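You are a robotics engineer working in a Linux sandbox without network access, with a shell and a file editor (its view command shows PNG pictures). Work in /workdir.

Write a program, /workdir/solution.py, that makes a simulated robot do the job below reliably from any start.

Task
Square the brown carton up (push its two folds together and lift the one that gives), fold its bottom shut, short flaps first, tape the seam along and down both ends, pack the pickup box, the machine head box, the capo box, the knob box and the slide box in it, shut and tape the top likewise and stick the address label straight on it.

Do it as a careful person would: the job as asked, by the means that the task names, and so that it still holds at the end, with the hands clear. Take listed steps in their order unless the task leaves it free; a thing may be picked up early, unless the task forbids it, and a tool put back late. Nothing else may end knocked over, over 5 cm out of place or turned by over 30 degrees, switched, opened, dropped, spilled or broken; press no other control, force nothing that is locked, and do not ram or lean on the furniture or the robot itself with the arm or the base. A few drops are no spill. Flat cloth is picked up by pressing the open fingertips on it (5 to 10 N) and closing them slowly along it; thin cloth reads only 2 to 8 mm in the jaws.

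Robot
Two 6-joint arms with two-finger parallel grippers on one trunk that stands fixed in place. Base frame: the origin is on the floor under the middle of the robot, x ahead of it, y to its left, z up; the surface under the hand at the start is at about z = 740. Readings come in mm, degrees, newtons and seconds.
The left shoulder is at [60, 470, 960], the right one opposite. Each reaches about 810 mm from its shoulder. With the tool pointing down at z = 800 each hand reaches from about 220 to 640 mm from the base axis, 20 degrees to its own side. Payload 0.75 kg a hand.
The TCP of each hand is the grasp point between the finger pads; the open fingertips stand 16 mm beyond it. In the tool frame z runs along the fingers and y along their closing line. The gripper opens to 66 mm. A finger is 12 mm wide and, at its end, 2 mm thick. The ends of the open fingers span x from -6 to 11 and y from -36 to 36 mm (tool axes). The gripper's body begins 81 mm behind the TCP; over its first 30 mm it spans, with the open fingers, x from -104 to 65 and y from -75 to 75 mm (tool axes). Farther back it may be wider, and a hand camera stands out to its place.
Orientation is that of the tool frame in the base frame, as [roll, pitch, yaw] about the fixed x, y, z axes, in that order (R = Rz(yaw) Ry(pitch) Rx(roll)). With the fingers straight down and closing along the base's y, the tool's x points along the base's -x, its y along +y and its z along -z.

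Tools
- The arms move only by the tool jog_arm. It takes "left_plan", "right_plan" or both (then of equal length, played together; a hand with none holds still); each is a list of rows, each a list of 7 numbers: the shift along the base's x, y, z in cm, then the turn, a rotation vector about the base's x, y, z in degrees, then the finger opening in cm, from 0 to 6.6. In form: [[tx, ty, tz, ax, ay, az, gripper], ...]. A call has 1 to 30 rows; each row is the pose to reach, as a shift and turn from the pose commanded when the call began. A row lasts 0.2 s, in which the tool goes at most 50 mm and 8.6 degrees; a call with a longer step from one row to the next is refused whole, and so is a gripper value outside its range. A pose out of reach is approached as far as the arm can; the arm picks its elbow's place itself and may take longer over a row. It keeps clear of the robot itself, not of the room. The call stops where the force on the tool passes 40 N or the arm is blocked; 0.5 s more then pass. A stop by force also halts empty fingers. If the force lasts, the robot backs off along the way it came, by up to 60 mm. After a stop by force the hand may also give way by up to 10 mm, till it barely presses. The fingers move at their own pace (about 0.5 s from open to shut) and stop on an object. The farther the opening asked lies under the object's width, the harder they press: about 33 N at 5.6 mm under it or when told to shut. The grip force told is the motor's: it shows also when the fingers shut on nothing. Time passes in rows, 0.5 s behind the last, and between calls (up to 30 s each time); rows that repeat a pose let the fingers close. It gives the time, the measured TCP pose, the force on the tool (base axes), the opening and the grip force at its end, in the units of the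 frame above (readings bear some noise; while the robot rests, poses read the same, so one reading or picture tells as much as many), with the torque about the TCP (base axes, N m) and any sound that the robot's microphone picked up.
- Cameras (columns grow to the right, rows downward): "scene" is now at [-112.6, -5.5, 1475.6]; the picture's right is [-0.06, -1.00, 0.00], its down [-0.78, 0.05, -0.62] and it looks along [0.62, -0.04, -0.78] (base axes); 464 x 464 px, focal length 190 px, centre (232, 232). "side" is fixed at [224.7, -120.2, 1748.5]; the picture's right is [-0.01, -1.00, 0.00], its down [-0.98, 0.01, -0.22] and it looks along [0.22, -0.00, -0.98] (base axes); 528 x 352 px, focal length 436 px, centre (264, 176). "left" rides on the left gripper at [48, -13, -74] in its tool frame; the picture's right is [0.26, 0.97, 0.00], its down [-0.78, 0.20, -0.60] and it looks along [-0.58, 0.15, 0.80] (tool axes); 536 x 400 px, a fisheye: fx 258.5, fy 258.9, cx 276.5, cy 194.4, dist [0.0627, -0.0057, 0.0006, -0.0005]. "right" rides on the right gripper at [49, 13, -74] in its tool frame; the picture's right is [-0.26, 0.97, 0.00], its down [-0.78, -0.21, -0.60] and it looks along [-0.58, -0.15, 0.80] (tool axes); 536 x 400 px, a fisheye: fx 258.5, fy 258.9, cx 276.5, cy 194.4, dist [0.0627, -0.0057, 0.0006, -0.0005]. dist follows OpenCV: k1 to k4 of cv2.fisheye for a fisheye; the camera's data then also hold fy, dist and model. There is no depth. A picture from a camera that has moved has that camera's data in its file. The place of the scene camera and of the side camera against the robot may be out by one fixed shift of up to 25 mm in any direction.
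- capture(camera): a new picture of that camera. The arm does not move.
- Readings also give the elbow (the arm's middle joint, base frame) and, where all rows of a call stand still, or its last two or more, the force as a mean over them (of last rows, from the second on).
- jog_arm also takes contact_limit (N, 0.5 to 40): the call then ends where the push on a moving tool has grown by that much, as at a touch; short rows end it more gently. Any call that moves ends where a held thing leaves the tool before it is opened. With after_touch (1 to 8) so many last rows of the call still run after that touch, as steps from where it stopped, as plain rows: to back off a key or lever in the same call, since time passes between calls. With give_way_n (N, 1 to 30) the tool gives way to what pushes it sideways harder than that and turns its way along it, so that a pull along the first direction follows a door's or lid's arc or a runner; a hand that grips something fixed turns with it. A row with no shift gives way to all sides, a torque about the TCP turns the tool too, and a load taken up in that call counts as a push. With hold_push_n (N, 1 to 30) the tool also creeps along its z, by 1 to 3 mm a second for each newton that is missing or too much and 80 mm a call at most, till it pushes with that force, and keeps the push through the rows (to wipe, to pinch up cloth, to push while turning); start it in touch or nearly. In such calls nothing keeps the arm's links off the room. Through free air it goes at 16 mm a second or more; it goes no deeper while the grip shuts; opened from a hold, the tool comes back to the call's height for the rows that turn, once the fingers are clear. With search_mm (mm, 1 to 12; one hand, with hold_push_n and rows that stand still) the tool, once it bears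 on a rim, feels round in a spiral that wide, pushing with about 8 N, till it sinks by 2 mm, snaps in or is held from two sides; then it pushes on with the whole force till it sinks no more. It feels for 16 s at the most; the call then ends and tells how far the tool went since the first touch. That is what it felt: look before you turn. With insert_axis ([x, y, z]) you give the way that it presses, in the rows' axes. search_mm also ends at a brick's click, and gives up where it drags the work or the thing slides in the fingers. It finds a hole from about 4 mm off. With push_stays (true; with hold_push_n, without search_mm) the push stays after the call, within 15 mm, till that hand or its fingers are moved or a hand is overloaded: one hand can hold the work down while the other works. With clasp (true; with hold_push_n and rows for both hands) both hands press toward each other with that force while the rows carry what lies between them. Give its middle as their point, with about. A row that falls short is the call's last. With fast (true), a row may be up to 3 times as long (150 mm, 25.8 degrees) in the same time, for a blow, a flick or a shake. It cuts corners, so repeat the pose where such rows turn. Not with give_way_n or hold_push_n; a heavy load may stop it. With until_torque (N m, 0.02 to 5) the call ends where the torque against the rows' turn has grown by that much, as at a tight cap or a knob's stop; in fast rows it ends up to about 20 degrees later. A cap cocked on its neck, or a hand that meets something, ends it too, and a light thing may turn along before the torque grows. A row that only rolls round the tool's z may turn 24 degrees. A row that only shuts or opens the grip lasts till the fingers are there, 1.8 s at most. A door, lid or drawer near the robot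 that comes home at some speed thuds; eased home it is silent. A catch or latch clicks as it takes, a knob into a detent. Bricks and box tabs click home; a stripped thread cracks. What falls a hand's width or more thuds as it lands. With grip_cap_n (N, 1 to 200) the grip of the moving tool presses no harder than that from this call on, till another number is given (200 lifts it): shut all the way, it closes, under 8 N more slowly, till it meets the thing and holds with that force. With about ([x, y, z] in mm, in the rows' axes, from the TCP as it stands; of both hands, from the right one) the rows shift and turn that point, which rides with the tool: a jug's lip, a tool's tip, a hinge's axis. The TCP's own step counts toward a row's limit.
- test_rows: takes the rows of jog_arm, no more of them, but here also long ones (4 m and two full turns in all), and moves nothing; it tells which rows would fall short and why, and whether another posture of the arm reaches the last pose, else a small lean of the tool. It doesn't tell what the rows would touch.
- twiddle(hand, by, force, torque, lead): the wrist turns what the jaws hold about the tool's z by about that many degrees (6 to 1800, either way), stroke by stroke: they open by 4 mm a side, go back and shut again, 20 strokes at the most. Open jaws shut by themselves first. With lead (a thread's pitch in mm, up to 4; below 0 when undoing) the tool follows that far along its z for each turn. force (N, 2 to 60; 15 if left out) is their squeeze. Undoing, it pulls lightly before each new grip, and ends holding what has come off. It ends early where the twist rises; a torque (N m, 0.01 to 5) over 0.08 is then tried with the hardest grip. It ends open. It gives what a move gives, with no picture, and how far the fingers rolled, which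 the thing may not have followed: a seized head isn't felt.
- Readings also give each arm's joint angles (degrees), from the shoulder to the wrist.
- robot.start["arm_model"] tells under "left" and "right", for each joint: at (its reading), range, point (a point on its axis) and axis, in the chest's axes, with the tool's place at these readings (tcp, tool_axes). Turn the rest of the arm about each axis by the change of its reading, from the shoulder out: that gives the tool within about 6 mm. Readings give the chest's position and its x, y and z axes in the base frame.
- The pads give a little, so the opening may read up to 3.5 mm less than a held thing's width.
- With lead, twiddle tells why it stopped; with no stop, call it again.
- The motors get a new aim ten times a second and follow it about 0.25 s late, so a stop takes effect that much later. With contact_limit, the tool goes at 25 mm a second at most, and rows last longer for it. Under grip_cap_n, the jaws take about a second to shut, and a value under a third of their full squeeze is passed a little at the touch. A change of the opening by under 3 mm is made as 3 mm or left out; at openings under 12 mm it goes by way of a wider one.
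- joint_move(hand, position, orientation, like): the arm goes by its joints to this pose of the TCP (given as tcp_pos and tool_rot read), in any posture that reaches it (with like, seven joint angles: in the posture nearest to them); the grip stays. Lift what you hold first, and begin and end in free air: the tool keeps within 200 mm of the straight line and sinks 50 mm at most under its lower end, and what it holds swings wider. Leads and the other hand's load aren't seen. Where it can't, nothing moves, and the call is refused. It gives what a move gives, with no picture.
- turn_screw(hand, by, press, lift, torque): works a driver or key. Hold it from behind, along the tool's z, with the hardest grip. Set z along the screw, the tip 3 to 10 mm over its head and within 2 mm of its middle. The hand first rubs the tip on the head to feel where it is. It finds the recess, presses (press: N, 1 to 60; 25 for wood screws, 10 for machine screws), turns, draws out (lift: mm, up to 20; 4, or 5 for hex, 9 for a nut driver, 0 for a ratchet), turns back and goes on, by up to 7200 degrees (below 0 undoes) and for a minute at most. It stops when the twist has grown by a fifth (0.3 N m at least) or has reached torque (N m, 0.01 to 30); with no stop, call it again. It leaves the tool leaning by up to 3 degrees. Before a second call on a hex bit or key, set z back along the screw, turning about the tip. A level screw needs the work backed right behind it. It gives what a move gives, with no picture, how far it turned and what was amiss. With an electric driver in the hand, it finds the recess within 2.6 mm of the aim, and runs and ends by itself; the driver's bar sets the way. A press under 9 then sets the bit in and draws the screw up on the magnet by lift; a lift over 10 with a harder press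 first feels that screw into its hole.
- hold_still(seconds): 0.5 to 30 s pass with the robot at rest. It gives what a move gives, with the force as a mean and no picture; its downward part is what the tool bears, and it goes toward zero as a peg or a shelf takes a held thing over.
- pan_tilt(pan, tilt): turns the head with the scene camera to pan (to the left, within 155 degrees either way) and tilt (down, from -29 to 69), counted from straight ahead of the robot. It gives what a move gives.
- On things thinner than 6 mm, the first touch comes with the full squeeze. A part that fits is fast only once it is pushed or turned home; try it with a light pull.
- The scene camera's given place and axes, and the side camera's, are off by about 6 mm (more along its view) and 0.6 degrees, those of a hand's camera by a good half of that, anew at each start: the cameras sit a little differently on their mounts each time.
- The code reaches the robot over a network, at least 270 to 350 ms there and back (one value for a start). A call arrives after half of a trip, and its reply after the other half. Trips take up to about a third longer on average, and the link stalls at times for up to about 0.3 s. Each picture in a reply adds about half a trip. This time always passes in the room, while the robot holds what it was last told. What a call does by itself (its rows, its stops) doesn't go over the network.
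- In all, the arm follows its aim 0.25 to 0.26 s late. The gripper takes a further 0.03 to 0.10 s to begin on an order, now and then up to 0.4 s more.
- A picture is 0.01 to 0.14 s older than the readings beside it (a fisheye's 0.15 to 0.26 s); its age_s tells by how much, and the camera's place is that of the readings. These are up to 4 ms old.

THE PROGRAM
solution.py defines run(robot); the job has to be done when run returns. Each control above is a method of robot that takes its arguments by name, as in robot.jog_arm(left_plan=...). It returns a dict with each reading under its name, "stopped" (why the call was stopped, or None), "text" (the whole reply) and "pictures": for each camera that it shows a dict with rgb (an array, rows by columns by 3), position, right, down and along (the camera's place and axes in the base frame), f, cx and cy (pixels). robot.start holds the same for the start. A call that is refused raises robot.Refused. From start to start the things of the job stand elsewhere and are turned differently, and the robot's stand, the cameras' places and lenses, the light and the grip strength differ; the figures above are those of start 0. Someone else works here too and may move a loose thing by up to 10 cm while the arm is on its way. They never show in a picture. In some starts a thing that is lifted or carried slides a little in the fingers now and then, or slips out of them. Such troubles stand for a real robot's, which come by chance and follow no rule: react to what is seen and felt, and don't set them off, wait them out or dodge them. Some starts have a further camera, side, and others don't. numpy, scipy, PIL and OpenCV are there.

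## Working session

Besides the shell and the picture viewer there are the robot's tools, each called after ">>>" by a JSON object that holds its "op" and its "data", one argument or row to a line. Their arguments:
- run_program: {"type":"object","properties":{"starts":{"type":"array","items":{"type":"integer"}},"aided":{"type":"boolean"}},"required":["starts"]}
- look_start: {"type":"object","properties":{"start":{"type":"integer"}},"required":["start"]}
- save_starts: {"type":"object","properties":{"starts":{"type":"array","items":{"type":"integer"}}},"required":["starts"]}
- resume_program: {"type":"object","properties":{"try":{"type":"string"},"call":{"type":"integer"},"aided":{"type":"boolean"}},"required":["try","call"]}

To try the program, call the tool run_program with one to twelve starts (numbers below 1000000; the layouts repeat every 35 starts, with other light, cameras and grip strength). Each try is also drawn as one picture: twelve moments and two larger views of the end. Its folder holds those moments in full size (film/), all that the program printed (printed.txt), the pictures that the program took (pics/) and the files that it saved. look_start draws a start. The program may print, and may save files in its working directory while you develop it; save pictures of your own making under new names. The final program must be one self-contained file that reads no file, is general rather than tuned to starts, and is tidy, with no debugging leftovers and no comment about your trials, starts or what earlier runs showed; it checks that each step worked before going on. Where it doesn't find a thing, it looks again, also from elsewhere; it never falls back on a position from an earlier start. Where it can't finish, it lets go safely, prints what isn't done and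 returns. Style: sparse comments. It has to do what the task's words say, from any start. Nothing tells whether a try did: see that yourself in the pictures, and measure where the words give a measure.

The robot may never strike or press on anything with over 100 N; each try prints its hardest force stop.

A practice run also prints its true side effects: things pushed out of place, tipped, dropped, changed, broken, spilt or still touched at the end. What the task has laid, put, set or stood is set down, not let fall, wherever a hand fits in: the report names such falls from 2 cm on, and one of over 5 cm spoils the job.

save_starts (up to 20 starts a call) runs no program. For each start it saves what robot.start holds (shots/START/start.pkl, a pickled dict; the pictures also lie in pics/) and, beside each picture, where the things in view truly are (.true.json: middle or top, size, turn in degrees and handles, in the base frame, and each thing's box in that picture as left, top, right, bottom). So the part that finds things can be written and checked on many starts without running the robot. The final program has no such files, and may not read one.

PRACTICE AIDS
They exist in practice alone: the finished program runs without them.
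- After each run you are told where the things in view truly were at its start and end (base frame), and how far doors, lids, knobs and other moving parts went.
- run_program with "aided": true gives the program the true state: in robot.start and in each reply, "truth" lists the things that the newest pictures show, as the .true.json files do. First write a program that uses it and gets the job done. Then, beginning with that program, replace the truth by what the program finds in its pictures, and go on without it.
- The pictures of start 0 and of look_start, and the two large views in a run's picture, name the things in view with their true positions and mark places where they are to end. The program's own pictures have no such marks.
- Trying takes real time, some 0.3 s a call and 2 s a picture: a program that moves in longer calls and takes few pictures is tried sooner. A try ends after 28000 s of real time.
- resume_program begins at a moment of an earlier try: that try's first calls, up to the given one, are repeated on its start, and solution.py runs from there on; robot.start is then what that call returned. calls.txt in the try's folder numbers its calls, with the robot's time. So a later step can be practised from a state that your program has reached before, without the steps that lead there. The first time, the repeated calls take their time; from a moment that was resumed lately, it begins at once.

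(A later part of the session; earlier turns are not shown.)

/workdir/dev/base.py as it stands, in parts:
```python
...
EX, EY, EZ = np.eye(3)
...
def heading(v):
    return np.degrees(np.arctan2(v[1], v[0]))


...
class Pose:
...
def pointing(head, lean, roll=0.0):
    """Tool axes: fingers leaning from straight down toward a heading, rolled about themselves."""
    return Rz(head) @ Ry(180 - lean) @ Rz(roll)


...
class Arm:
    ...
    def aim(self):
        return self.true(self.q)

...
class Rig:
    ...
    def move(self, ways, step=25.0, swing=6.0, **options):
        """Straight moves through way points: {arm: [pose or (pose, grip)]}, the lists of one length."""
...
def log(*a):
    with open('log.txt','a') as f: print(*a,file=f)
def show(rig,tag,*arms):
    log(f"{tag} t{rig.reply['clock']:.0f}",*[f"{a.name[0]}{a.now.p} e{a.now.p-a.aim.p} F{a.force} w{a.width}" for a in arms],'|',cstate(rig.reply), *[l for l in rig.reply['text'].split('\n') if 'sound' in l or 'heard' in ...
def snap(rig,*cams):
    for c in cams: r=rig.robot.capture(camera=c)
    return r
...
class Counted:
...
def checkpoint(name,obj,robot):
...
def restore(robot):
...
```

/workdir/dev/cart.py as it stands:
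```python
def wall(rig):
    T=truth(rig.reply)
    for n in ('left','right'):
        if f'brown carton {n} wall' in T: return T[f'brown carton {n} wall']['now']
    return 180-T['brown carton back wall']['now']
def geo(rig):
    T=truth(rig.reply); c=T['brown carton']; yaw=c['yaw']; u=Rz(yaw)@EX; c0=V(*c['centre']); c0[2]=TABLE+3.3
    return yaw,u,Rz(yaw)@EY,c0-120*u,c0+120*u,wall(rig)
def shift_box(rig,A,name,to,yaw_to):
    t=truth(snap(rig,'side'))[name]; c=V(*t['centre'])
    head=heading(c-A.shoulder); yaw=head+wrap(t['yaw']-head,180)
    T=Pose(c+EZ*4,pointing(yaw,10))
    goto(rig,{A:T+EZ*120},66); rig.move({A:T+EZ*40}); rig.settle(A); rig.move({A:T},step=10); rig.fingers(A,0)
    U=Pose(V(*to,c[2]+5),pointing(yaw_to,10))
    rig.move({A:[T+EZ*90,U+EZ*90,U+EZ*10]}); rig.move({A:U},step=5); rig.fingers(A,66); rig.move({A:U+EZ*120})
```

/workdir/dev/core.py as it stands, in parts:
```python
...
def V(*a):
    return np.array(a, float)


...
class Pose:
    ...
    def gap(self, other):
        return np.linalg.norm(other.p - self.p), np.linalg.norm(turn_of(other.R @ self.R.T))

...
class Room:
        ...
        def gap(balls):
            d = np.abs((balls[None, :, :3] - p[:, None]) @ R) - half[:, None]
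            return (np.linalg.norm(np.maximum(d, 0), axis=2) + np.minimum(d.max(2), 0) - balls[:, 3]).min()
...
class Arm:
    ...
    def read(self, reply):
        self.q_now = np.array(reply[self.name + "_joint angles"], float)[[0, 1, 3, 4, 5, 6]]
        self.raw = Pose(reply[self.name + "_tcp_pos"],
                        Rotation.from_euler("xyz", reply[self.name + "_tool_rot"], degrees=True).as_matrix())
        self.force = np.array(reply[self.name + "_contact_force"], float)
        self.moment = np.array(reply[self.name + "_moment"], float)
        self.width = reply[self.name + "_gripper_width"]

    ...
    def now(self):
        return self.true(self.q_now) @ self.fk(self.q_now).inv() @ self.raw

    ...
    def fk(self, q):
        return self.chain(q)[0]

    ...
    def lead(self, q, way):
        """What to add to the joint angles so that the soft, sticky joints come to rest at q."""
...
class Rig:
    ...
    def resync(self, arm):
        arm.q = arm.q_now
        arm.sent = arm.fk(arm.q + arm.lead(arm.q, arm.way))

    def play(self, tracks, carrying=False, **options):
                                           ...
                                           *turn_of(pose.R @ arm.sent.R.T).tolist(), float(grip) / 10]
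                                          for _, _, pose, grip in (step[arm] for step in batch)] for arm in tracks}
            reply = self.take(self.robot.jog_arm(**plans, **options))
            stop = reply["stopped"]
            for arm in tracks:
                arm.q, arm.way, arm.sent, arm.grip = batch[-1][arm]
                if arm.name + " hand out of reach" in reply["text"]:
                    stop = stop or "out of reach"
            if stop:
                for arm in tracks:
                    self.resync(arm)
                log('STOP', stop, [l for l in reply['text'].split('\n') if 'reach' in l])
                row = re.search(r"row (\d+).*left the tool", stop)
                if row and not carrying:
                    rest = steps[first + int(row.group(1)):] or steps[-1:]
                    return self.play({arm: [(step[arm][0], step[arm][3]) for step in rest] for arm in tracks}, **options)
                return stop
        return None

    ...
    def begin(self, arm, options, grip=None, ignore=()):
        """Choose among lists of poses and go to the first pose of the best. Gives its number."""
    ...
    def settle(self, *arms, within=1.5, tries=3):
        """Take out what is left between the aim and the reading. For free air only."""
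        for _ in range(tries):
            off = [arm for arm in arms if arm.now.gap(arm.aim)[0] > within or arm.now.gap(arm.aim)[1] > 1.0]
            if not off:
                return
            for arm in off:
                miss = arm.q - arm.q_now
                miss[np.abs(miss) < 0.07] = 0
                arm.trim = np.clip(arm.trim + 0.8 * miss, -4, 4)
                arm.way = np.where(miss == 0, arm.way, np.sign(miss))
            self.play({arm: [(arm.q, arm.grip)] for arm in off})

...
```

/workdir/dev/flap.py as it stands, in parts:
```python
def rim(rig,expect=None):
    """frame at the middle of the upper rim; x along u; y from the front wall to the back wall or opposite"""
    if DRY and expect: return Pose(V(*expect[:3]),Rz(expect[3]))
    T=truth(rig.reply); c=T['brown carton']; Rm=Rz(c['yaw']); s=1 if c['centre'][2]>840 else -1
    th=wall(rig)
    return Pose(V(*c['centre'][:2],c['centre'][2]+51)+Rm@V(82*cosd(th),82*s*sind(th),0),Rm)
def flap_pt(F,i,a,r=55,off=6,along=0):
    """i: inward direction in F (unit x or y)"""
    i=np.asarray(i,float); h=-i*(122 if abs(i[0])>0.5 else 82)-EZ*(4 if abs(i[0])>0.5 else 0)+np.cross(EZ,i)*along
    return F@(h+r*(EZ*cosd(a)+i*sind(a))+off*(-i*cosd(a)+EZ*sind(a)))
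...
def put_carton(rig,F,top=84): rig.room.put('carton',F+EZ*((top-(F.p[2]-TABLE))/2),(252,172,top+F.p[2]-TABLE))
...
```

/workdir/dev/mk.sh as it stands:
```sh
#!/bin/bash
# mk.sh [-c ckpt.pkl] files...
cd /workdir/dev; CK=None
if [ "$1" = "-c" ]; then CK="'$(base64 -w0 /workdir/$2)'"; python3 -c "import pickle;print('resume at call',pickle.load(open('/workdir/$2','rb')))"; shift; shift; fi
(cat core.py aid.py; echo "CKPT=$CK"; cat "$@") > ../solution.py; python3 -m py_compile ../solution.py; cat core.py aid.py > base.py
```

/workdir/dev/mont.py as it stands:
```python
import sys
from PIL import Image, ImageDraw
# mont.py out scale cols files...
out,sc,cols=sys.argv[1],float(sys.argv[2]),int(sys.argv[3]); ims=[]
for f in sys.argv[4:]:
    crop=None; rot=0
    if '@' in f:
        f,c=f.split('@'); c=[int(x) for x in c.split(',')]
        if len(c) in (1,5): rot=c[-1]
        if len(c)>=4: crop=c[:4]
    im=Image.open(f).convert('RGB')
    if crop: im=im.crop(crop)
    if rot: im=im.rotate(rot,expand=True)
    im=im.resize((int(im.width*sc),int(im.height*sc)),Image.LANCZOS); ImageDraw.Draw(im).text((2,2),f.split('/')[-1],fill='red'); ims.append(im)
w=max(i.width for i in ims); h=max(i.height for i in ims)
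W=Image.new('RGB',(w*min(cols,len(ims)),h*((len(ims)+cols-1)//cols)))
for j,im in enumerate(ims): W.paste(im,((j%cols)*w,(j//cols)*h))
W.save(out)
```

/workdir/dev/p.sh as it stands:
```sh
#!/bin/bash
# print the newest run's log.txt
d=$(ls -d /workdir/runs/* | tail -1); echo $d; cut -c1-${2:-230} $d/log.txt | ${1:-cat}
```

```bash
cd /workdir && dev/p.sh cat 260 | sed 's/ [bfrl]tf=[-0-9.]*//g'; cat dev/pics.sh
```

```text
/workdir/runs/034_start20
[ 380.2 -159.   922. ] -47.0
left 1 [66.2 19.7 80.8 -4.3 35.2  8.9]
left short t279 l[ 328.9 -100.6  943.3] e[ 3.  -4.1 13.5] F[ 0.7 -1.2  9.2] w0.0 | C[318, -219, 871] yaw-49 tilt90 bbf=-0.8 bw=92.5 fbf=-1.6 lbf=84.4 lw=87.5 rbf=-0.7 rw=87.5 
wedge t281 l[ 329.1 -100.6  943. ] e[ 3.2 -4.1 13.2] F[-0.1 -0.1 11.8] w0.0 r[ 453.9 -246.8  991.9] e[-2.   0.8 -1.8] F[-0.2 -0.2  1.6] w66.0 | C[318, -219, 871] yaw-49 tilt90 bbf=-0.8 bw=92.5 fbf=-1.6 lbf=84.6 lw=87.5 rbf=-0.7 rw=87.5 
wedge t282 l[ 329.1 -100.6  943. ] e[ 3.2 -4.1 13.2] F[-2.  -0.9 12.1] w0.0 r[ 438.6 -232.   997.3] e[-0.7 -2.3 -2.7] F[ 5.2  1.3 -0.2] w66.0 | C[318, -219, 871] yaw-49 tilt90 bbf=-0.7 bw=92.5 fbf=-1.6 lbf=84.7 lw=87.5 rbf=4.9 rw=87.5 
wedge t284 l[ 328.7 -100.3  942.5] e[ 2.8 -3.8 12.7] F[-3.4  2.6  9.5] w0.0 r[ 427.8 -220.6  995. ] e[ 4.1 -7.6 -2.4] F[ 9.3 -0.2  0.1] w66.0 | C[317, -219, 871] yaw-50 tilt90 bbf=-0.5 bw=92.5 fbf=-1.5 lbf=85.5 lw=87.5 rbf=18.5 rw=87.5 
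wedge t285 l[ 328.3 -100.2  942.1] e[ 2.4 -3.8 12.3] F[-2.6  2.1 11. ] w0.0 r[ 412.8 -205.4  987.8] e[ 3.1 -7.5  0.7] F[8.6 0.  0.5] w66.0 | C[315, -218, 871] yaw-50 tilt90 bbf=-0.3 bw=92.4 fbf=-1.5 lbf=86.1 lw=87.6 rbf=37.9 rw=87.6 
wedge t287 l[ 328.1 -100.1  941.8] e[ 2.2 -3.7 12. ] F[-3.1  1.1 10.1] w0.0 r[ 401.5 -192.7  970.5] e[ 2.6 -6.3  0.1] F[ 3.6 -1.2  3.9] w66.0 | C[315, -218, 871] yaw-50 tilt90 bbf=-0.2 bw=92.4 fbf=-1.5 lbf=86.5 lw=87.6 rbf=58.5 rw=87.6 
wedge t288 l[ 328.1 -100.1  941.7] e[ 2.2 -3.7 11.9] F[-1.7  0.8 11.8] w0.0 r[ 395.3 -185.5  954.9] e[ 1.5 -4.6 -0.1] F[ 2.7 -1.8  4. ] w66.0 | C[315, -218, 871] yaw-50 tilt90 bbf=-0.1 bw=92.4 fbf=-1.5 lbf=86.6 lw=87.6 rbf=74 rw=87.6 
wedge t289 l[ 328.1 -100.1  941.7] e[ 2.2 -3.7 11.9] F[-2.1  0.2  9.6] w0.0 r[ 392.1 -183.   939.7] e[ 0.6 -4.6  1.7] F[3.  0.  4.5] w66.0 | C[314, -218, 871] yaw-50 tilt90 bbf=-0.1 bw=92.4 fbf=-1.5 lbf=86.7 lw=87.6 rbf=87.1 rw=87.6 
wedge t291 l[ 328.1 -100.   941.5] e[ 2.3 -3.5 11.7] F[-2.2  2.1 11.2] w0.0 r[ 386.3 -178.7  931.2] e[ 3.  -9.   3.2] F[ 4.  -2.1  6.8] w66.0 | C[314, -218, 871] yaw-51 tilt90 bbf=-0.1 bw=92.4 fbf=-1.5 lbf=86.9 lw=87.6 rbf=93.6 rw=87.6 
wedge t292 l[327.8 -99.5 938.2] e[ 1.9 -3.   8.3] F[-0.5  2.   5.9] w0.0 r[ 377.5 -170.3  917.3] e[ 1.  -7.9  1.3] F[ 3.4 -2.9  3.9] w64.9 | C[313, -217, 871] yaw-51 tilt90 bbf=0.2 bw=92.4 fbf=-1.5 lbf=91.9 lw=87.6 rbf=95.2 rw=87.6 
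left off t298 r[ 374.2 -167.7  915. ] e[-2.3 -5.3 -1. ] F[ 1.2 -0.7  3.7] w65.1 | C[310, -214, 871] yaw-51 tilt90 bbf=0.2 bw=92.4 fbf=-1.5 lbf=93.5 lw=87.6 rbf=96.8 rw=87.6 
CHECKPOINT wedge 152
A t301 l[379.8 -25.6 999.2] e[-0.1 -1.7 -0.1] F[-3.   5.5 -2.1] w0.0 r[ 374.  -167.7  914.7] e[-2.5 -5.3 -1.3] F[ 2.4 -0.7  3.3] w65.2 | C[310, -214, 871] yaw-51 tilt90 bbf=0.2 bw=92.4 fbf=-1.4 lbf=93.7 lw=87.6 rbf=97 rw=87.6 
A t302 l[371.8 -33.7 999. ] e[4.5 2.  0.1] F[-3.   9.3  0. ] w0.0 r[ 374.  -167.7  914.5] e[-2.5 -5.3 -1.5] F[ 0.3 -3.7  5.3] w65.2 | C[310, -214, 871] yaw-51 tilt90 bbf=8.2 bw=92.4 fbf=-1.4 lbf=93.9 lw=87.6 rbf=97.1 rw=87.6 
A t303 l[363.5 -42.8 996.6] e[8.4 4.3 2.6] F[-2.5 13.9  2.7] w0.0 r[ 373.8 -168.   914.4] e[-2.7 -5.6 -1.6] F[-0.9 -5.9  5.8] w65.1 | C[309, -215, 871] yaw-51 tilt90 bbf=17.3 bw=92.4 fbf=-1.4 lbf=94 lw=87.6 rbf=97.1 rw=87.6 
A t305 l[358.7 -52.  991.9] e[14.4  5.1  6.9] F[0.9 9.5 2.1] w0.0 r[ 373.4 -168.2  914.3] e[-3.1 -5.8 -1.7] F[-2.1 -4.8  6.3] w65.1 | C[309, -215, 871] yaw-51 tilt90 bbf=26.2 bw=92.4 fbf=-1.4 lbf=94.1 lw=87.6 rbf=97.2 rw=87.6 
A t306 l[346.2 -63.2 979.9] e[10.7  2.   7.5] F[3.2 3.3 7.7] w0.0 r[ 373.3 -167.9  913.9] e[-3.2 -5.6 -2.1] F[ 0.  -3.8  3.9] w65.2 | C[309, -215, 871] yaw-51 tilt90 bbf=47.2 bw=92.4 fbf=-1.4 lbf=94.2 lw=87.6 rbf=97.3 rw=87.6 
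wedge out t310 l[337.2 -67.5 970.4] e[ 1.6 -2.2 -2. ] F[0.4 0.9 2.1] w0.0 | C[308, -246, 871] yaw-38 tilt90 bbf=19.4 bw=92.4 fbf=-1.3 lbf=75.7 lw=87.6 rbf=88.4 
A down t312 l[329.3 -76.3 939.2] e[ 2.8 -2.5  0. ] F[0.1 2.8 5.2] w0.0 | C[303, -264, 871] yaw-35 tilt90 bbf=19.3 bw=92.4 fbf=-1.2 lbf=75.6 lw=87.6 rbf=88.3 
CHECKPOINT A 161
B t316 l[327.4 -76.6 935.8] e[ 0.9 -2.8 -3.4] F[-0.2  1.1  0.9] w0.0 r[ 308.7 -226.1 1001.5] e[-1.9 -2.2 -1.9] F[-2.6 -1.8 -1.4] w0.0 | C[301, -268, 871] yaw-33 tilt90 bbf=19.2 bw=92.4 fbf=-1.5 lbf=75.6 lw=87.6 rbf=88.2 
B t318 l[327.2 -76.8 935.1] e[ 0.8 -3.  -4. ] F[-0.6  0.8  0.7] w0.0 r[ 322.5 -214.3 1002.1] e[-0.8 -2.3 -1.4] F[-2.7 -3.1 -2. ] w0.0 | C[301, -268, 871] yaw-33 tilt90 bbf=19.2 bw=92.4 fbf=-1.5 lbf=75.6 lw=87.6 rbf=88.2 
B t319 l[327.  -76.8 934.7] e[ 0.5 -3.  -4.4] F[-0.2  1.7  0. ] w0.0 r[ 334.4 -201.7  997. ] e[-1.2 -1.2 -2.1] F[-2.7 -1.3 -0.8] w0.0 | C[301, -268, 871] yaw-33 tilt90 bbf=19.2 bw=92.4 fbf=-1.5 lbf=75.6 lw=87.6 rbf=88.2 
B t320 l[327.2 -76.5 934.5] e[ 0.7 -2.8 -4.7] F[0.  1.3 1.3] w0.0 r[ 345.7 -191.9  988.3] e[-0.9 -1.7 -2.2] F[-3.1 -3.1 -0.5] w0.0 | C[301, -268, 871] yaw-33 tilt90 bbf=19.2 bw=92.4 fbf=-1.5 lbf=75.6 lw=87.6 rbf=88.2 rw=87.6 
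B t322 l[327.  -76.5 934.1] e[ 0.5 -2.8 -5.1] F[0.3 2.2 1. ] w0.0 r[ 354.5 -183.1  976.6] e[-1.2 -1.3 -1.7] F[-3.2 -2.9 -0.5] w0.0 | C[301, -268, 871] yaw-33 tilt90 bbf=19.2 bw=92.4 fbf=-1.5 lbf=75.6 lw=87.6 rbf=88.2 rw=87.6 
B t323 l[326.7 -76.5 933.8] e[ 0.3 -2.7 -5.4] F[-0.4  2.  -0.3] w0.0 r[ 361.1 -177.3  962.9] e[-1.  -1.5 -0.3] F[-1.8 -2.3  0.2] w0.0 | C[301, -268, 871] yaw-33 tilt90 bbf=19.2 bw=92.4 fbf=-1.5 lbf=75.6 lw=87.6 rbf=88.2 rw=87.6 
B t324 l[326.6 -76.5 933.5] e[ 0.1 -2.7 -5.7] F[0.  1.7 1.8] w0.0 r[ 362.4 -176.9  942.6] e[-3.2 -4.3 -2.7] F[0.7 1.3 1.8] w0.0 | C[301, -268, 871] yaw-33 tilt90 bbf=19.2 bw=92.4 fbf=-1.5 lbf=75.6 lw=87.6 rbf=88.2 rw=87.6 
CHECKPOINT B 172
#!/bin/bash
# pics.sh cam scale cols [crop]  -> montage of newest run's pictures
cd /workdir; d=$(ls -d runs/* | tail -1); f=""
for p in $(ls $d/pics/*_$1.png | grep -v /000_); do f="$f $p${4:+@$4}"; done
python3 dev/mont.py v/a.png $2 $3 $f; echo $f | wc -w
```

```bash
cd /workdir && cat > dev/e22.py <<'EOF'
def run(robot):
    robot=Counted(robot); rig=restore(robot); L,R=rig.arms
    F=rim(rig); put_carton(rig,F); ig=('carton',); log(F.p,heading(F.R[:,0]))
    T=lambda p,Rm: F@Pose(np.asarray(p,float)-Rm[:,2]*16,Rm)
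    I=Pose()
    W=F.R.T@R.aim.R; Rm=F.R.T@L.aim.R
    lg=lambda s,a,r,x,off=5: flap_pt(I,EY*s,a,r=r,off=off)+EX*x
    for a in (0,20,40,60,75,90,100):
        rig.move({L:T(lg(-1,a,62,-88,3),Rm)},step=8); show(rig,'A',L,R)
    snap(rig,'scene')
    rig.move({R:T((0,-20,110),W)},step=12); show(rig,'wedge out',L)
    checkpoint('A',rig,robot)
    W2=pointing(90,15)
    c=[T(lg(1,a,62,0,5),W2) for a in (-25,0,20,40,60,75,90,97)]
    rig.move({R:[(c[0]+EZ*60,0),c[0]]})
    for p in c[1:]:
        rig.move({R:p},step=8); show(rig,'B',L,R)
    snap(rig,'scene','left','right')
    checkpoint('B',rig,robot)
    F=rim(rig)
    for p,g in (((-88,27,12),0),((-88,40,35),0),((-88,18,48),66),((-88,3,30),66),((-88,0,10),66),((-88,0,-8),66)):
        rig.move({L:(T(p,Rm),g)},step=8); show(rig,'span',L,R)
    rig.move({R:R.aim+EZ*100},step=15); show(rig,'right off',L); snap(rig,'scene','left','right','side')
    checkpoint('span',rig,robot)
EOF
dev/mk.sh -c runs/034_start20/ck_wedge.pkl flap.py cart.py e22.py && python3 dev/dry.py 20
```

```text
resume at call 152
dry ok, clock 336
```

>>> {"op": "resume_program", "data": {
  "try": "034_start20",
  "call": 152,
  "aided": true
}}

```text
start 20: the program ran to its end; ended at 340 s after 31 calls; force stops 1, the hardest at 40 N; side effects: pc carton back bottom is still touched; picture: runs/035_start20/film.png
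truly, at the start (base frame, mm): brown carton middle [449.0, -114.0, 742.0], turned -72.0 degrees; pickup box middle [465.0, 287.0, 759.0], turned 102.0 degrees; brown carton inside top [407.0, -128.0, 823.0], turned -72.0 degrees; machine head box middle [428.0, 164.0, 756.0], turned 68.0 degrees; capo box middle [327.0, 122.0, 753.0], turned 124.0 degrees; knob box middle [588.0, 58.0, 754.0], turned -26.0 degrees; slide box middle [621.0, -58.0, 756.0], turned -55.0 degrees; address label middle [580.0, 274.0, 815.0], turned -99.0 degrees; brown carton left bottom flap middle [353.0, -104.0, 748.0], turned to 0.0 degrees (shut 90.0, open 0.0); brown carton front bottom flap middle [362.0, -143.0, 742.0], turned to 0.0 degrees (shut 90.0, open 0.0); brown carton left wall middle [436.0, -76.0, 748.0], turned to 2.0 degrees (shut 90.0, open 0.0); brown carton back bottom flap middle [413.0, -295.0, 751.0], turned to 0.0 degrees (shut 90.0, open 0.0); brown carton back wall middle [499.0, -266.0, 751.0], turned to 178.0 degrees (shut 90.0, open 0.0); brown carton left top flap middle [519.0, -49.0, 748.0], turned to 0.0 degrees (shut 90.0, open 0.0); brown carton front top flap middle [536.0, -86.0, 742.0], turned to 0.0 degrees (shut 90.0, open 0.0); brown carton back top flap middle [586.0, -237.0, 751.0], turned to 0.0 degrees (shut 90.0, open 0.0)
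truly, at the end (base frame, mm): brown carton middle [334.0, -283.0, 871.0], turned -10.0 degrees; pickup box middle [465.0, 287.0, 759.0], turned 102.0 degrees; brown carton inside top [348.0, -202.0, 916.0], turned -10.0 degrees; machine head box middle [428.0, 164.0, 756.0], turned 68.0 degrees; capo box middle [327.0, 122.0, 753.0], turned 124.0 degrees; knob box middle [599.0, 59.0, 754.0], turned -21.0 degrees; slide box middle [622.0, -59.0, 756.0], turned -55.0 degrees; address label middle [580.0, 274.0, 815.0], turned -99.0 degrees; brown carton back bottom flap middle [366.0, -135.0, 961.0], turned to 18.1 degrees (shut 90.0, open 0.0); brown carton left bottom flap middle [269.0, -190.0, 929.0], turned to 74.2 degrees (shut 90.0, open 0.0); brown carton front bottom flap middle [334.0, -284.0, 963.0], turned to -1.4 degrees (shut 90.0, open 0.0); brown carton right bottom flap middle [432.0, -215.0, 920.0], turned to 88.1 degrees (shut 90.0, open 0.0); brown carton left wall middle [231.0, -182.0, 871.0], turned to 87.5 degrees (shut 90.0, open 0.0); brown carton back wall middle [368.0, -123.0, 871.0], turned to 92.5 degrees (shut 90.0, open 0.0); brown carton right wall middle [471.0, -224.0, 872.0], turned to 87.5 degrees (shut 90.0, open 0.0); brown carton left top flap middle [231.0, -182.0, 784.0], turned to -0.0 degrees (shut 90.0, open 0.0)
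truly, parts that move: brown carton left bottom flap turns from 90 (shut) to 0 (open) degrees: 0 at the start, 0 to 97.4 on the way, 74.2 at the end; brown carton front bottom flap turns from 90 (shut) to 0 (open) degrees: 0 at the start, -2 to 0 on the way, -1.4 at the end; brown carton left wall turns from 90 (shut) to 0 (open) degrees: 2 at the start, 2 to 87.7 on the way, 87.5 at the end; brown carton back bottom flap turns from 90 (shut) to 0 (open) degrees: 0 at the start, -0.9 to 51.6 on the way, 18.1 at the end; brown carton back wall turns from 90 (shut) to 0 (open) degrees: 178 at the start, 92.3 to 178 on the way, 92.5 at the end; brown carton left top flap turns from 90 (shut) to 0 (open) degrees: 0 at the start, 0 to 0 on the way, -0 at the end; brown carton front top flap turns from 90 (shut) to 0 (open) degrees: 0 at the start, 0 to 1.7 on the way, 1.7 at the end; brown carton back top flap turns from 90 (shut) to 0 (open) degrees: 0 at the start, -5.2 to 3.8 on the way, -2.5 at the end
```

```bash
cd /workdir && dev/p.sh cat 300 | sed -E 's/ [bfrl]tf=[-0-9.]*//g; s/ (bw|rw)=[-0-9.]*//g; s/ [lr]\[[^]]*\]//g; s/ w[0-9.]+//g; s/ tilt90//' ; dev/pics.sh scene 2 3 170,110,370,290
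```

```text
/workdir/runs/035_start20
[ 375.8 -165.1  922. ] -51.0
A t301 e[ 2.2 -0.1 -0. ] F[-3.4  6.9 -1.1] e[-2.4 -5.2 -1.2] F[ 0.9 -1.7  3.7] | C[310, -214, 871] yaw-51 bbf=2.7 fbf=-1.4 lbf=93.8 lw=87.6 rbf=97 
A t302 e[9.6 2.8 3.3] F[1.3 7.  0.5] e[-2.8 -5.6 -1.4] F[-0.6 -3.2  6.3] | C[309, -215, 871] yaw-51 bbf=12.4 fbf=-1.4 lbf=93.9 lw=87.6 rbf=97.1 
A t303 e[13.1  4.8  7.2] F[3.6 6.9 7.3] e[-3.  -5.7 -1.7] F[-1.6 -3.3  5.9] | C[309, -215, 871] yaw-51 bbf=25.3 fbf=-1.4 lbf=94 lw=87.6 rbf=97.2 
A t305 e[12.4  3.  10.7] F[3.1 6.7 9.3] e[-3.2 -5.8 -2. ] F[-0.1 -5.8  3.9] | C[309, -215, 871] yaw-51 bbf=47.3 fbf=-1.4 lbf=94.1 lw=87.6 rbf=97.3 
A t306 e[18.7  3.9 23.5] F[ 3.6  8.5 16.2] e[-3.3 -6.9 -2.9] F[-2.8 -6.4  1.3] | C[310, -217, 871] yaw-50 bbf=48.4 fbf=-1.4 lbf=95 lw=87.6 rbf=97.3 
A t308 e[20.8  2.5 37.3] F[ 2.6 11.6 20.3] e[-3.  -8.5 -5.5] F[-2.2 -8.5 -0.9] | C[312, -220, 871] yaw-48 bbf=50.7 fbf=-1.4 lbf=96.7 lw=87.6 rbf=97.5 
A t309 e[20.3  0.6 47.2] F[ 2.1 13.9 22.3] e[-3.  -9.4 -6.1] F[-2.9 -8.8 -0.5] | C[313, -221, 871] yaw-48 bbf=51.5 fbf=-1.4 lbf=97.3 lw=87.6 rbf=97.6 
STOP stopped in row 6 (left hand): the force on the tool passed its limit at 40 N (the readings are from after the stop); the commanded pose is now the measured one []
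wedge out t311 e[15.1 -0.8 19.8] F[ 0.9 -1.8 -1.6] | C[310, -259, 872] yaw-36 bbf=14.1 fbf=-1 lbf=70.9 lw=87.7 rbf=87.8 
CHECKPOINT A 161
B t315 e[16.4 -1.2 22.9] F[ 0.4 -0.9 -1.8] e[ -0.4  -3.5 -24.3] F[-2.6 -2.9 -0.8] | C[292, -286, 871] yaw-23 bbf=14.4 fbf=-1.5 lbf=70.9 lw=87.6 rbf=87.9 
B t317 e[16.5 -1.4 23.7] F[ 0.1 -1.1 -2.4] e[ -0.1  -2.1 -24.5] F[-1.9 -2.  -0.7] | C[292, -286, 871] yaw-23 bbf=14.4 fbf=-1.5 lbf=70.9 lw=87.6 rbf=87.9 
B t318 e[16.6 -1.4 24.7] F[ 1.1 -1.4 -1.4] e[ -0.7  -2.8 -24.4] F[-2.9 -2.  -0.6] | C[292, -286, 871] yaw-23 bbf=14.4 fbf=-1.5 lbf=70.9 lw=87.6 rbf=87.9 
B t320 e[16.7 -1.4 25.2] F[ 0.1 -1.9 -1.4] e[  0.7  -3.5 -24.4] F[-2.6 -2.8 -0.8] | C[292, -286, 871] yaw-23 bbf=14.4 fbf=-1.5 lbf=70.9 lw=87.6 rbf=87.9 
B t321 e[16.9 -1.4 25.9] F[ 0.7 -1.2 -1.3] e[ -0.1  -3.2 -23. ] F[-0.5 -0.3  2. ] | C[292, -286, 871] yaw-23 bbf=14.4 fbf=-1.5 lbf=70.9 lw=87.6 rbf=87.9 
B t322 e[17.2 -1.6 26.5] F[ 0.8 -1.3 -2.5] e[ -1.1  -1.2 -15.9] F[-0.8  1.1 14.5] | C[294, -283, 871] yaw-23 bbf=14.6 fbf=-1.5 lbf=70.9 lw=87.6 rbf=87.9 
B t323 e[17.2 -1.7 26.9] F[ 0.5 -1.4 -0.9] e[-0.1  0.9 -9. ] F[-2.  -0.3 20.4] | C[294, -282, 871] yaw-23 bbf=14.7 fbf=-1.5 lbf=71 lw=87.5 rbf=88 
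CHECKPOINT B 172
span t328 e[50.5 16.3 49.6] F[ 7.8 21.4  0. ] e[ 3.8 -4.2 -8.6] F[ -2.5 -11.8  27.1] | C[333, -287, 872] yaw-10 bbf=15.6 fbf=-1.5 lbf=71.7 lw=87.5 rbf=88 
span t330 e[22.9  2.5 52.7] F[ 1.  -8.5  0.3] e[ 3.6 -2.8 -9. ] F[ 2.1 -0.7 18.1] | C[334, -285, 871] yaw-10 bbf=15.6 fbf=-1.4 lbf=72 lw=87.5 rbf=88 
span t331 e[17.3  2.2 53.9] F[-1.5  8.  -2.3] e[ 3.4 -2.5 -9.2] F[ 1.7 -1.5 19.7] | C[334, -284, 872] yaw-10 bbf=15.9 fbf=-1.4 lbf=72.2 lw=87.5 rbf=88 
span t333 e[17.9  2.4 54.8] F[-1.   8.8 -1.5] e[ 3.3 -2.5 -9.3] F[ 1.8 -0.5 21.3] | C[334, -284, 872] yaw-10 bbf=16.1 fbf=-1.4 lbf=72.4 lw=87.5 rbf=88 
span t334 e[18.5  0.8 69.2] F[-1.8 -0.2 12.8] e[ 3.4 -3.  -9.6] F[ 0.6 -2.1 22. ] | C[334, -283, 871] yaw-10 bbf=16.6 fbf=-1.4 lbf=72.7 lw=87.5 rbf=88.1 
span t336 e[18.1 -0.1 86.4] F[-2.9 -2.  21.7] e[ 3.6 -3.5 -9.8] F[ 0.3 -5.1 21.5] | C[334, -283, 871] yaw-10 bbf=17.2 fbf=-1.4 lbf=73.2 lw=87.5 rbf=88.1 
right off t338 e[17.3 -1.1 86.4] F[-0.2 -4.8 20.1] | C[334, -284, 871] yaw-10 bbf=17.6 fbf=-1.4 lbf=73.8 lw=87.5 rbf=88.1 
CHECKPOINT span 183
3
```

View /workdir/v/a.png

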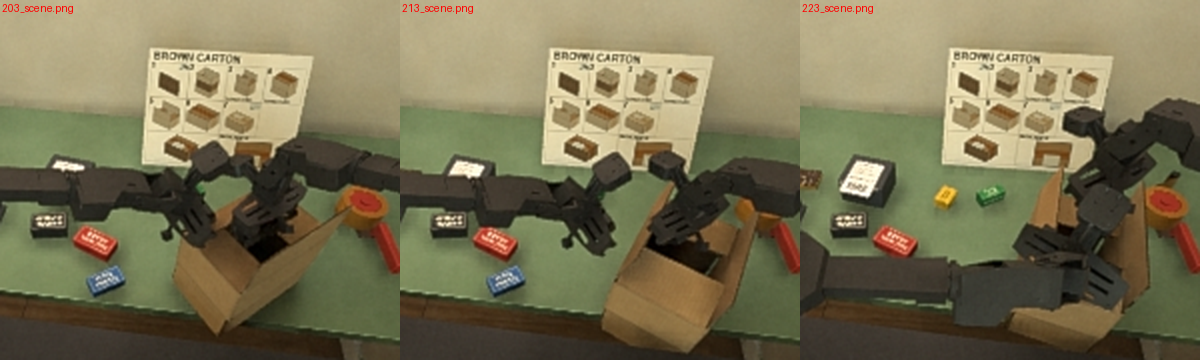

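```bash
cd /workdir && ls runs/034_start20/pics runs/035_start20/pics runs/035_start20/film | tr '\n' ' '; python3 dev/mont.py v/b.png 1 2 $(ls runs/034_start20/pics/*_left.png | sed -n '2,3p') $(ls runs/034_start20/pics/*_right.png | sed -n '2p')
```

```text
runs/034_start20/pics: 169_side.json 169_side.png 188_scene.json 188_scene.png 189_left.json 189_left.png 190_right.json 190_right.png 192_scene.json 192_scene.png 193_left.json 193_left.png 199_scene.json 199_scene.png 202_scene.json 202_scene.png 211_scene.json 211_scene.png 212_left.json 212_left.png 213_right.json 213_right.png  runs/035_start20/film: 00_260s.png 01_274s.png 02_274s.png 03_289s.png 04_305s.png 05_305s.png 06_309s.png 07_309s.png 08_324s.png 09_338s.png 10_338s.png 11_340s.png  runs/035_start20/pics: 194_left.json 194_left.png 203_scene.json 203_scene.png 213_scene.json 213_scene.png 214_left.json 214_left.png 215_right.json 215_right.png 223_scene.json 223_scene.png 224_left.json 224_left.png 225_right.json 225_right.png 226_side.json 226_side.png 
```

View /workdir/v/b.png

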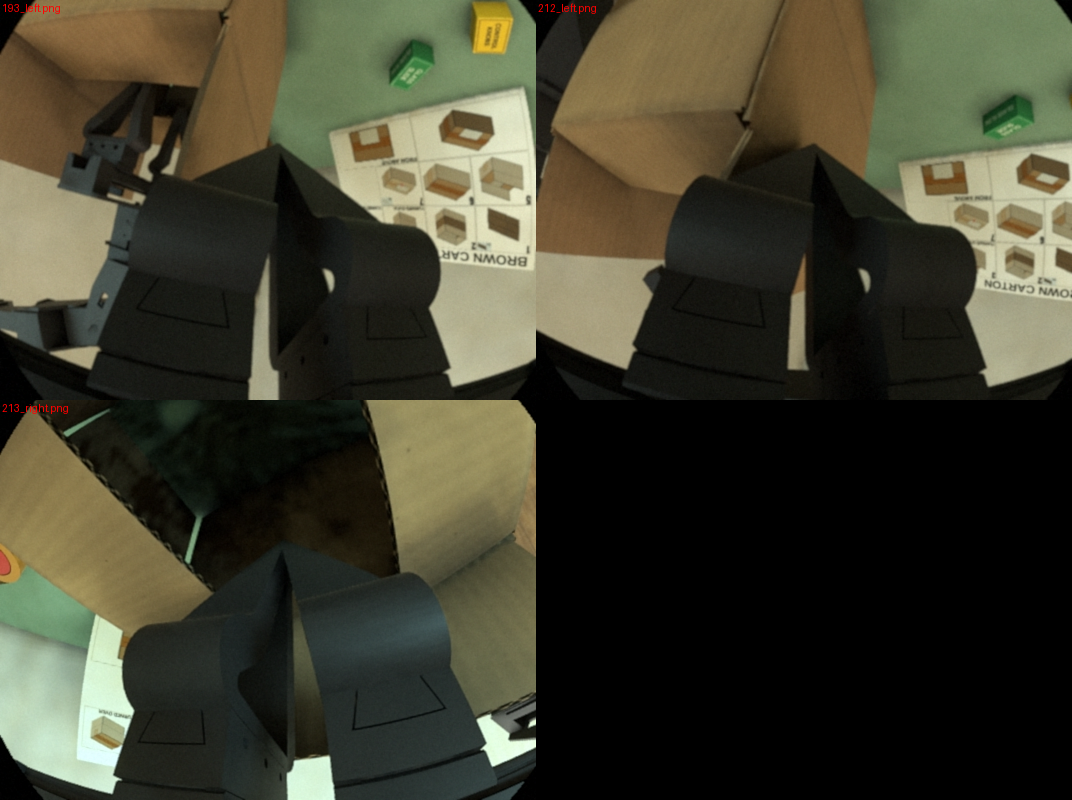

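```bash
cd /workdir && python3 - <<'EOF'
import re
s=open('dev/core.py').read()
s=s.replace("""            if stop:
                for arm in tracks:
                    self.resync(arm)
""","""            if stop:
                for arm in self.arms if "measured one" in stop and "force" in stop else tracks:
                    self.resync(arm)
""")
s=s.replace("""            for arm in off:
                miss = arm.q - arm.q_now
""","""            for arm in off:
                miss = arm.q - arm.q_now
                if arm.now.gap(arm.aim)[0] > 9:
                    arm.sent = arm.fk(arm.q_now + arm.lead(arm.q_now, arm.way))
                    continue
""")
open('dev/core.py','w').write(s)
EOF
cat > dev/e23.py <<'EOF'
def run(robot):
    robot=Counted(robot); rig=restore(robot); L,R=rig.arms
    F=rim(rig); put_carton(rig,F); ig=('carton',); log(F.p,heading(F.R[:,0]))
    T=lambda p,Rm: F@Pose(np.asarray(p,float)-Rm[:,2]*16,Rm)
    I=Pose(); y0=44
    W=pointing(90,0)
    sh=lambda s,a,r,y=0: flap_pt(I,EX*s,a,r=r,off=4)+EY*y
    lg=lambda s,a,r,x,off=5: flap_pt(I,EY*s,a,r=r,off=off)+EX*x
    wed=[T(sh(-1,a,66,y0)-EX*34,W) for a in (-22,0,20,40,60,75,90)]
    wed=[wed[0]+EZ*45]+wed+[T((10,y0,-10),W),T((0,y0,-22),W)]
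    rig.move({R:R.aim+V(-40,-120,0)})
    def left(Rm):
        a=[T(sh(1,a,50,-10),Rm) for a in (25,45,65,80,94)]
        b=[T(lg(1,a,62,-88,4),Rm) for a in (-25,0,20,40,60,75,90,98)]
        return [a[0]+EZ*50]+a,[T((-150,-10,45),Rm),T((-165,-105,60),Rm)]+b
    Rs=[pointing(h,l) for l in (45,40,35,55,60) for h in (0,-15,15)]
    k=rig.begin(L,[sum(left(Rm),[]) for Rm in Rs],0,ig); a,b=left(Rs[k]); Rm=Rs[k]; log('left',k,L.q)
    rig.begin(R,[wed],66,ig); rig.settle(L,R)
    rig.move({L:a[1:]},step=8); show(rig,'left short',L)
    rig.move({R:wed[1:]},step=8); show(rig,'wedge',L,R)
    rig.move({L:b[:3]},step=15); show(rig,'left off',R); snap(rig,'scene','left')
    checkpoint('wedge',rig,robot)
    for p in b[3:]:
        if rig.move({L:p},step=8): return
        show(rig,'A',L,R)
    snap(rig,'scene')
    if rig.move({R:T((0,y0+10,110),W)},step=12): return
    show(rig,'wedge out',L)
    checkpoint('A',rig,robot)
    F=rim(rig)
    W2=pointing(90,0)
    c=[T(lg(-1,a,62,10,7),W2) for a in (-25,0,20,40,60,75,90,97)]
    rig.move({R:[(c[0]+EZ*60,0),c[0]]})
    for p in c[1:]:
        if rig.move({R:p},step=8): return
        show(rig,'B',L,R)
    snap(rig,'scene','left','right')
    checkpoint('B',rig,robot)
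    F=rim(rig)
    for p,g in (((-88,-27,12),0),((-88,-40,35),0),((-88,-18,48),66),((-88,-3,30),66),((-88,0,10),66),((-88,0,-8),66)):
        if rig.move({L:(T(p,Rm),g)},step=8): return
        show(rig,'span',L,R)
    rig.move({R:R.aim+EZ*100},step=15); show(rig,'right off',L); snap(rig,'scene','left','right','side')
    checkpoint('span',rig,robot)
EOF
cat > dev/q.sh <<'EOF'
#!/bin/bash
/workdir/dev/p.sh cat 330 | sed -E 's/ [bfrl]tf=[-0-9.]*//g; s/ (bw|rw)=[-0-9.]*//g; s/ [lr]\[[^]]*\]//g; s/ w[0-9.]+//g; s/ tilt90//; s/ +/ /g'
EOF
chmod +x dev/q.sh; dev/mk.sh -c runs/027_start20/ck_d.pkl flap.py cart.py e23.py && python3 dev/dry.py 20
```

```text
resume at call 130
arms close 14 right [ 404.9 -119.   906.7]Traceback (most recent call last):
  File "/workdir/dev/dry.py", line 48, in <module>
    m=Mock(); M['run'](m); print('dry ok, clock',round(m.last['clock']))
              ~~~~~~~~^^^
  File "/workdir/solution.py", line 669, in run
    rig.move({R:[(c[0]+EZ*60,0),c[0]]})
    ~~~~~~~~^^^^^^^^^^^^^^^^^^^^^^^^^^^
  File "/workdir/solution.py", line 325, in move
    raise Trouble(f"the {arm.name} arm can't reach {np.round(poses[arm][-1].p)}")
<run_path>.Trouble: the right arm can't reach [471. -88. 991.]
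```

```bash
cd /workdir && sed -i 's/W2=pointing(90,0)/W2=pointing(90,15)/; s/lg(-1,a,62,10,7)/lg(-1,a,62,10,6)/; s/c\[0\]+EZ\*60/c[0]+EZ*40/' dev/e23.py && dev/mk.sh -c runs/027_start20/ck_d.pkl flap.py cart.py e23.py && python3 dev/dry.py 20
```

```text
resume at call 130
arms close 14 right [ 404.9 -119.   906.7]
dry ok, clock 323
```

>>> {"op": "resume_program", "data": {
  "try": "027_start20",
  "call": 130,
  "aided": true
}}

```text
start 20: the program ran to its end; ended at 313 s after 26 calls; force stops 0; side effects: pc carton is still touched; pc carton left bottom is still touched; pc carton back bottom is still touched; picture: runs/036_start20/film.png
truly, at the start (base frame, mm): brown carton middle [449.0, -114.0, 742.0], turned -72.0 degrees; pickup box middle [465.0, 287.0, 759.0], turned 102.0 degrees; brown carton inside top [407.0, -128.0, 823.0], turned -72.0 degrees; machine head box middle [428.0, 164.0, 756.0], turned 68.0 degrees; capo box middle [327.0, 122.0, 753.0], turned 124.0 degrees; knob box middle [588.0, 58.0, 754.0], turned -26.0 degrees; slide box middle [621.0, -58.0, 756.0], turned -55.0 degrees; address label middle [580.0, 274.0, 815.0], turned -99.0 degrees; brown carton left bottom flap middle [353.0, -104.0, 748.0], turned to 0.0 degrees (shut 90.0, open 0.0); brown carton front bottom flap middle [362.0, -143.0, 742.0], turned to 0.0 degrees (shut 90.0, open 0.0); brown carton left wall middle [436.0, -76.0, 748.0], turned to 2.0 degrees (shut 90.0, open 0.0); brown carton back bottom flap middle [413.0, -295.0, 751.0], turned to 0.0 degrees (shut 90.0, open 0.0); brown carton back wall middle [499.0, -266.0, 751.0], turned to 178.0 degrees (shut 90.0, open 0.0); brown carton left top flap middle [519.0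, -49.0, 748.0], turned to 0.0 degrees (shut 90.0, open 0.0); brown carton front top flap middle [536.0, -86.0, 742.0], turned to 0.0 degrees (shut 90.0, open 0.0); brown carton back top flap middle [586.0, -237.0, 751.0], turned to 0.0 degrees (shut 90.0, open 0.0)
truly, at the end (base frame, mm): brown carton middle [213.0, -143.0, 861.0], turned -69.0 degrees; pickup box middle [465.0, 287.0, 759.0], turned 102.0 degrees; brown carton inside top [284.0, -114.0, 913.0], turned -69.0 degrees; machine head box middle [428.0, 164.0, 756.0], turned 68.0 degrees; capo box middle [327.0, 122.0, 753.0], turned 124.0 degrees; knob box middle [599.0, 59.0, 754.0], turned -21.0 degrees; slide box middle [622.0, -59.0, 756.0], turned -55.0 degrees; address label middle [580.0, 274.0, 815.0], turned -99.0 degrees; brown carton back bottom flap middle [349.0, -87.0, 966.0], turned to 9.7 degrees (shut 90.0, open 0.0); brown carton left bottom flap middle [254.0, -37.0, 922.0], turned to 75.4 degrees (shut 90.0, open 0.0); brown carton front bottom flap middle [198.0, -145.0, 951.0], turned to -7.2 degrees (shut 90.0, open 0.0); brown carton back wall middle [365.0, -85.0, 877.0], turned to 89.9 degrees (shut 90.0, open 0.0); brown carton left wall middle [246.0, 0.0, 864.0], turned to 90.1 degrees (shut 90.0, open 0.0); brown carton right bottom flap middle [322.0, -227.0, 961.0], turned to 1.4 degrees (shut 90.0, open 0.0); brown carton right wall middle [332.0, -228.0, 874.0], turned to 90.1 degrees (shut 90.0, open 0.0); brown carton front top flap middle [223.0, -143.0, 770.0], turned to 1.4 degrees (shut 90.0, open 0.0)
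truly, parts that move: brown carton left bottom flap turns from 90 (shut) to 0 (open) degrees: 0 at the start, 0 to 84.7 on the way, 75.4 at the end; brown carton front bottom flap turns from 90 (shut) to 0 (open) degrees: 0 at the start, -18.8 to 0 on the way, -7.2 at the end; brown carton left wall turns from 90 (shut) to 0 (open) degrees: 2 at the start, 2 to 91.2 on the way, 90.1 at the end; brown carton back bottom flap turns from 90 (shut) to 0 (open) degrees: 0 at the start, -1.5 to 9.7 on the way, 9.7 at the end; brown carton back wall turns from 90 (shut) to 0 (open) degrees: 178 at the start, 88.8 to 178 on the way, 89.9 at the end; brown carton left top flap turns from 90 (shut) to 0 (open) degrees: 0 at the start, 0 to 0 on the way, 0 at the end; brown carton front top flap turns from 90 (shut) to 0 (open) degrees: 0 at the start, 0 to 1.7 on the way, 1.4 at the end; brown carton back top flap turns from 90 (shut) to 0 (open) degrees: 0 at the start, -1.8 to 1.2 on the way, 1.2 at the end
```

```bash
cd /workdir && dev/q.sh; dev/pics.sh scene 2 3 170,110,370,290
```

```text
/workdir/runs/036_start20
[ 380.2 -159. 922. ] -47.0
left 1 [67.4 20.4 79.7 -5.6 35.7 10.9]
left short t277 e[ 0.3 -1.8 13.4] F[ 0.4 -1.8 8.1] | C[318, -218, 872] yaw-48 bbf=-0.9 fbf=-1.6 lbf=84.7 lw=87.5 rbf=-0.7 
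wedge t284 e[0.5 0.3 1.9] F[ 0.1 -0.3 3.9] e[ 7.3 -8.4 9.1] F[ 5.3 -1.2 16.9] | C[263, -148, 871] yaw-48 bbf=-1.5 fbf=-1.4 lbf=73.7 lw=87.2 rbf=2.2 
left off t288 e[ 4.2 -4.5 9.5] F[ 3. -1.7 15.3] | C[260, -156, 873] yaw-45 bbf=-1.4 fbf=-18.8 lbf=41.5 rbf=3.6 
CHECKPOINT wedge 140
A t291 e[-1.3 1.6 0.3] F[ 2.3 -8.4 0.1] e[ 4. -4.4 9.4] F[ 4.8 1. 15.2] | C[260, -156, 873] yaw-45 bbf=-1.4 fbf=-7.2 lbf=41.5 lw=88.3 rbf=3.5 
A t292 e[-0.5 1.3 1.1] F[ 1.7 -6.6 0.2] e[ 3.9 -4.2 9.4] F[ 3.8 1.5 15.8] | C[260, -156, 873] yaw-45 bbf=-1.4 fbf=-7.2 lbf=41.5 lw=88.4 rbf=3.4 
A t294 e[-0.9 1.7 1.4] F[ 1.7 -6.5 -0.1] e[ 3.3 -4.1 9.1] F[ 3.4 1.1 15.7] | C[260, -155, 872] yaw-45 bbf=-1.4 fbf=-7.2 lbf=41.5 lw=88.5 rbf=3.2 
A t295 e[-0.9 2.3 1.8] F[ 1.9 -5.7 -0.3] e[ 3.1 -3.8 9.2] F[ 2.9 0.6 17.1] | C[260, -155, 872] yaw-45 bbf=-1.4 fbf=-7.2 lbf=42.1 lw=88.5 rbf=3 
A t296 e[-2.9 0.8 5.6] F[ 1.9 -6.5 5.8] e[ 2.4 -2.9 9.3] F[ 3.1 0.7 16.6] | C[259, -154, 871] yaw-45 bbf=-1.4 fbf=-7.2 lbf=52.3 lw=88.7 rbf=2.5 
A t298 e[ 0.4 -2.4 12.6] F[ 3.2 -8.4 7.1] e[ 1.8 -2.2 9.6] F[ 2.7 1.9 16.9] | C[259, -152, 871] yaw-46 bbf=-1.4 fbf=-7.2 lbf=60.4 lw=89 rbf=2.3 
A t299 e[ 2.8 -1.2 11.1] F[ 4.8 -6.8 4.8] e[ 1.3 -1.7 9.7] F[ 1.9 1.2 15.7] | C[258, -150, 871] yaw-46 bbf=-1.4 fbf=-7.2 lbf=70.3 lw=88.4 rbf=2.1 
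wedge out t303 e[1.5 0.7 4.5] F[ 0.5 -0.9 3.7] | C[261, -144, 871] yaw-44 tilt89 bbf=-1.4 fbf=-7.2 lbf=75.3 lw=86.1 rbf=1.4 
CHECKPOINT A 149
B t306 e[-1.7 -0.1 2.9] F[-1.4 -1.3 3.6] e[0.5 0.6 2.9] F[6.6 6.9 1.9] | C[249, -139, 869] yaw-51 tilt87 bbf=1.7 fbf=-7.2 lbf=74.1 lw=85.9 rbf=1.4 
B t308 e[-13.6 -5. 1.2] F[-5.5 -8. 2.2] e[2.7 2.5 4.6] F[11.5 14.4 2.8] | C[235, -145, 867] yaw-58 tilt85 bbf=3.2 fbf=-7.2 lbf=74.4 lw=90.1 rbf=1.4 
B t309 e[-23.1 -9.3 0.5] F[ -8.7 -15.2 1.9] e[ 8.2 1.7 13.2] F[17.4 16.2 7.8] | C[223, -148, 865] yaw-64 tilt85 bbf=4.9 fbf=-7.2 lbf=74.8 lw=91.2 rbf=1.4 
B t311 e[-28.1 -11.7 1. ] F[-10.4 -17.2 1. ] e[14.2 1. 27.7] F[21.2 15.4 14.2] | C[214, -146, 861] yaw-69 tilt84 bbf=5.5 fbf=-7.2 lbf=74.9 lw=91.1 rbf=1.4 
B t312 e[-31.2 -12.9 0.7] F[-11.1 -18.6 -0.3] e[17.7 2.3 40.9] F[23.9 17.6 20.9] | C[212, -146, 860] yaw-69 tilt84 bbf=7.2 fbf=-7.2 lbf=75.1 lw=90.6 rbf=1.4 
STOP out of reach ['right hand out of reach, approached as far as the arm can: row 2 (row 2: the arm would meet the other arm; short by 9.0 mm and 1.0 degrees)']
2
```

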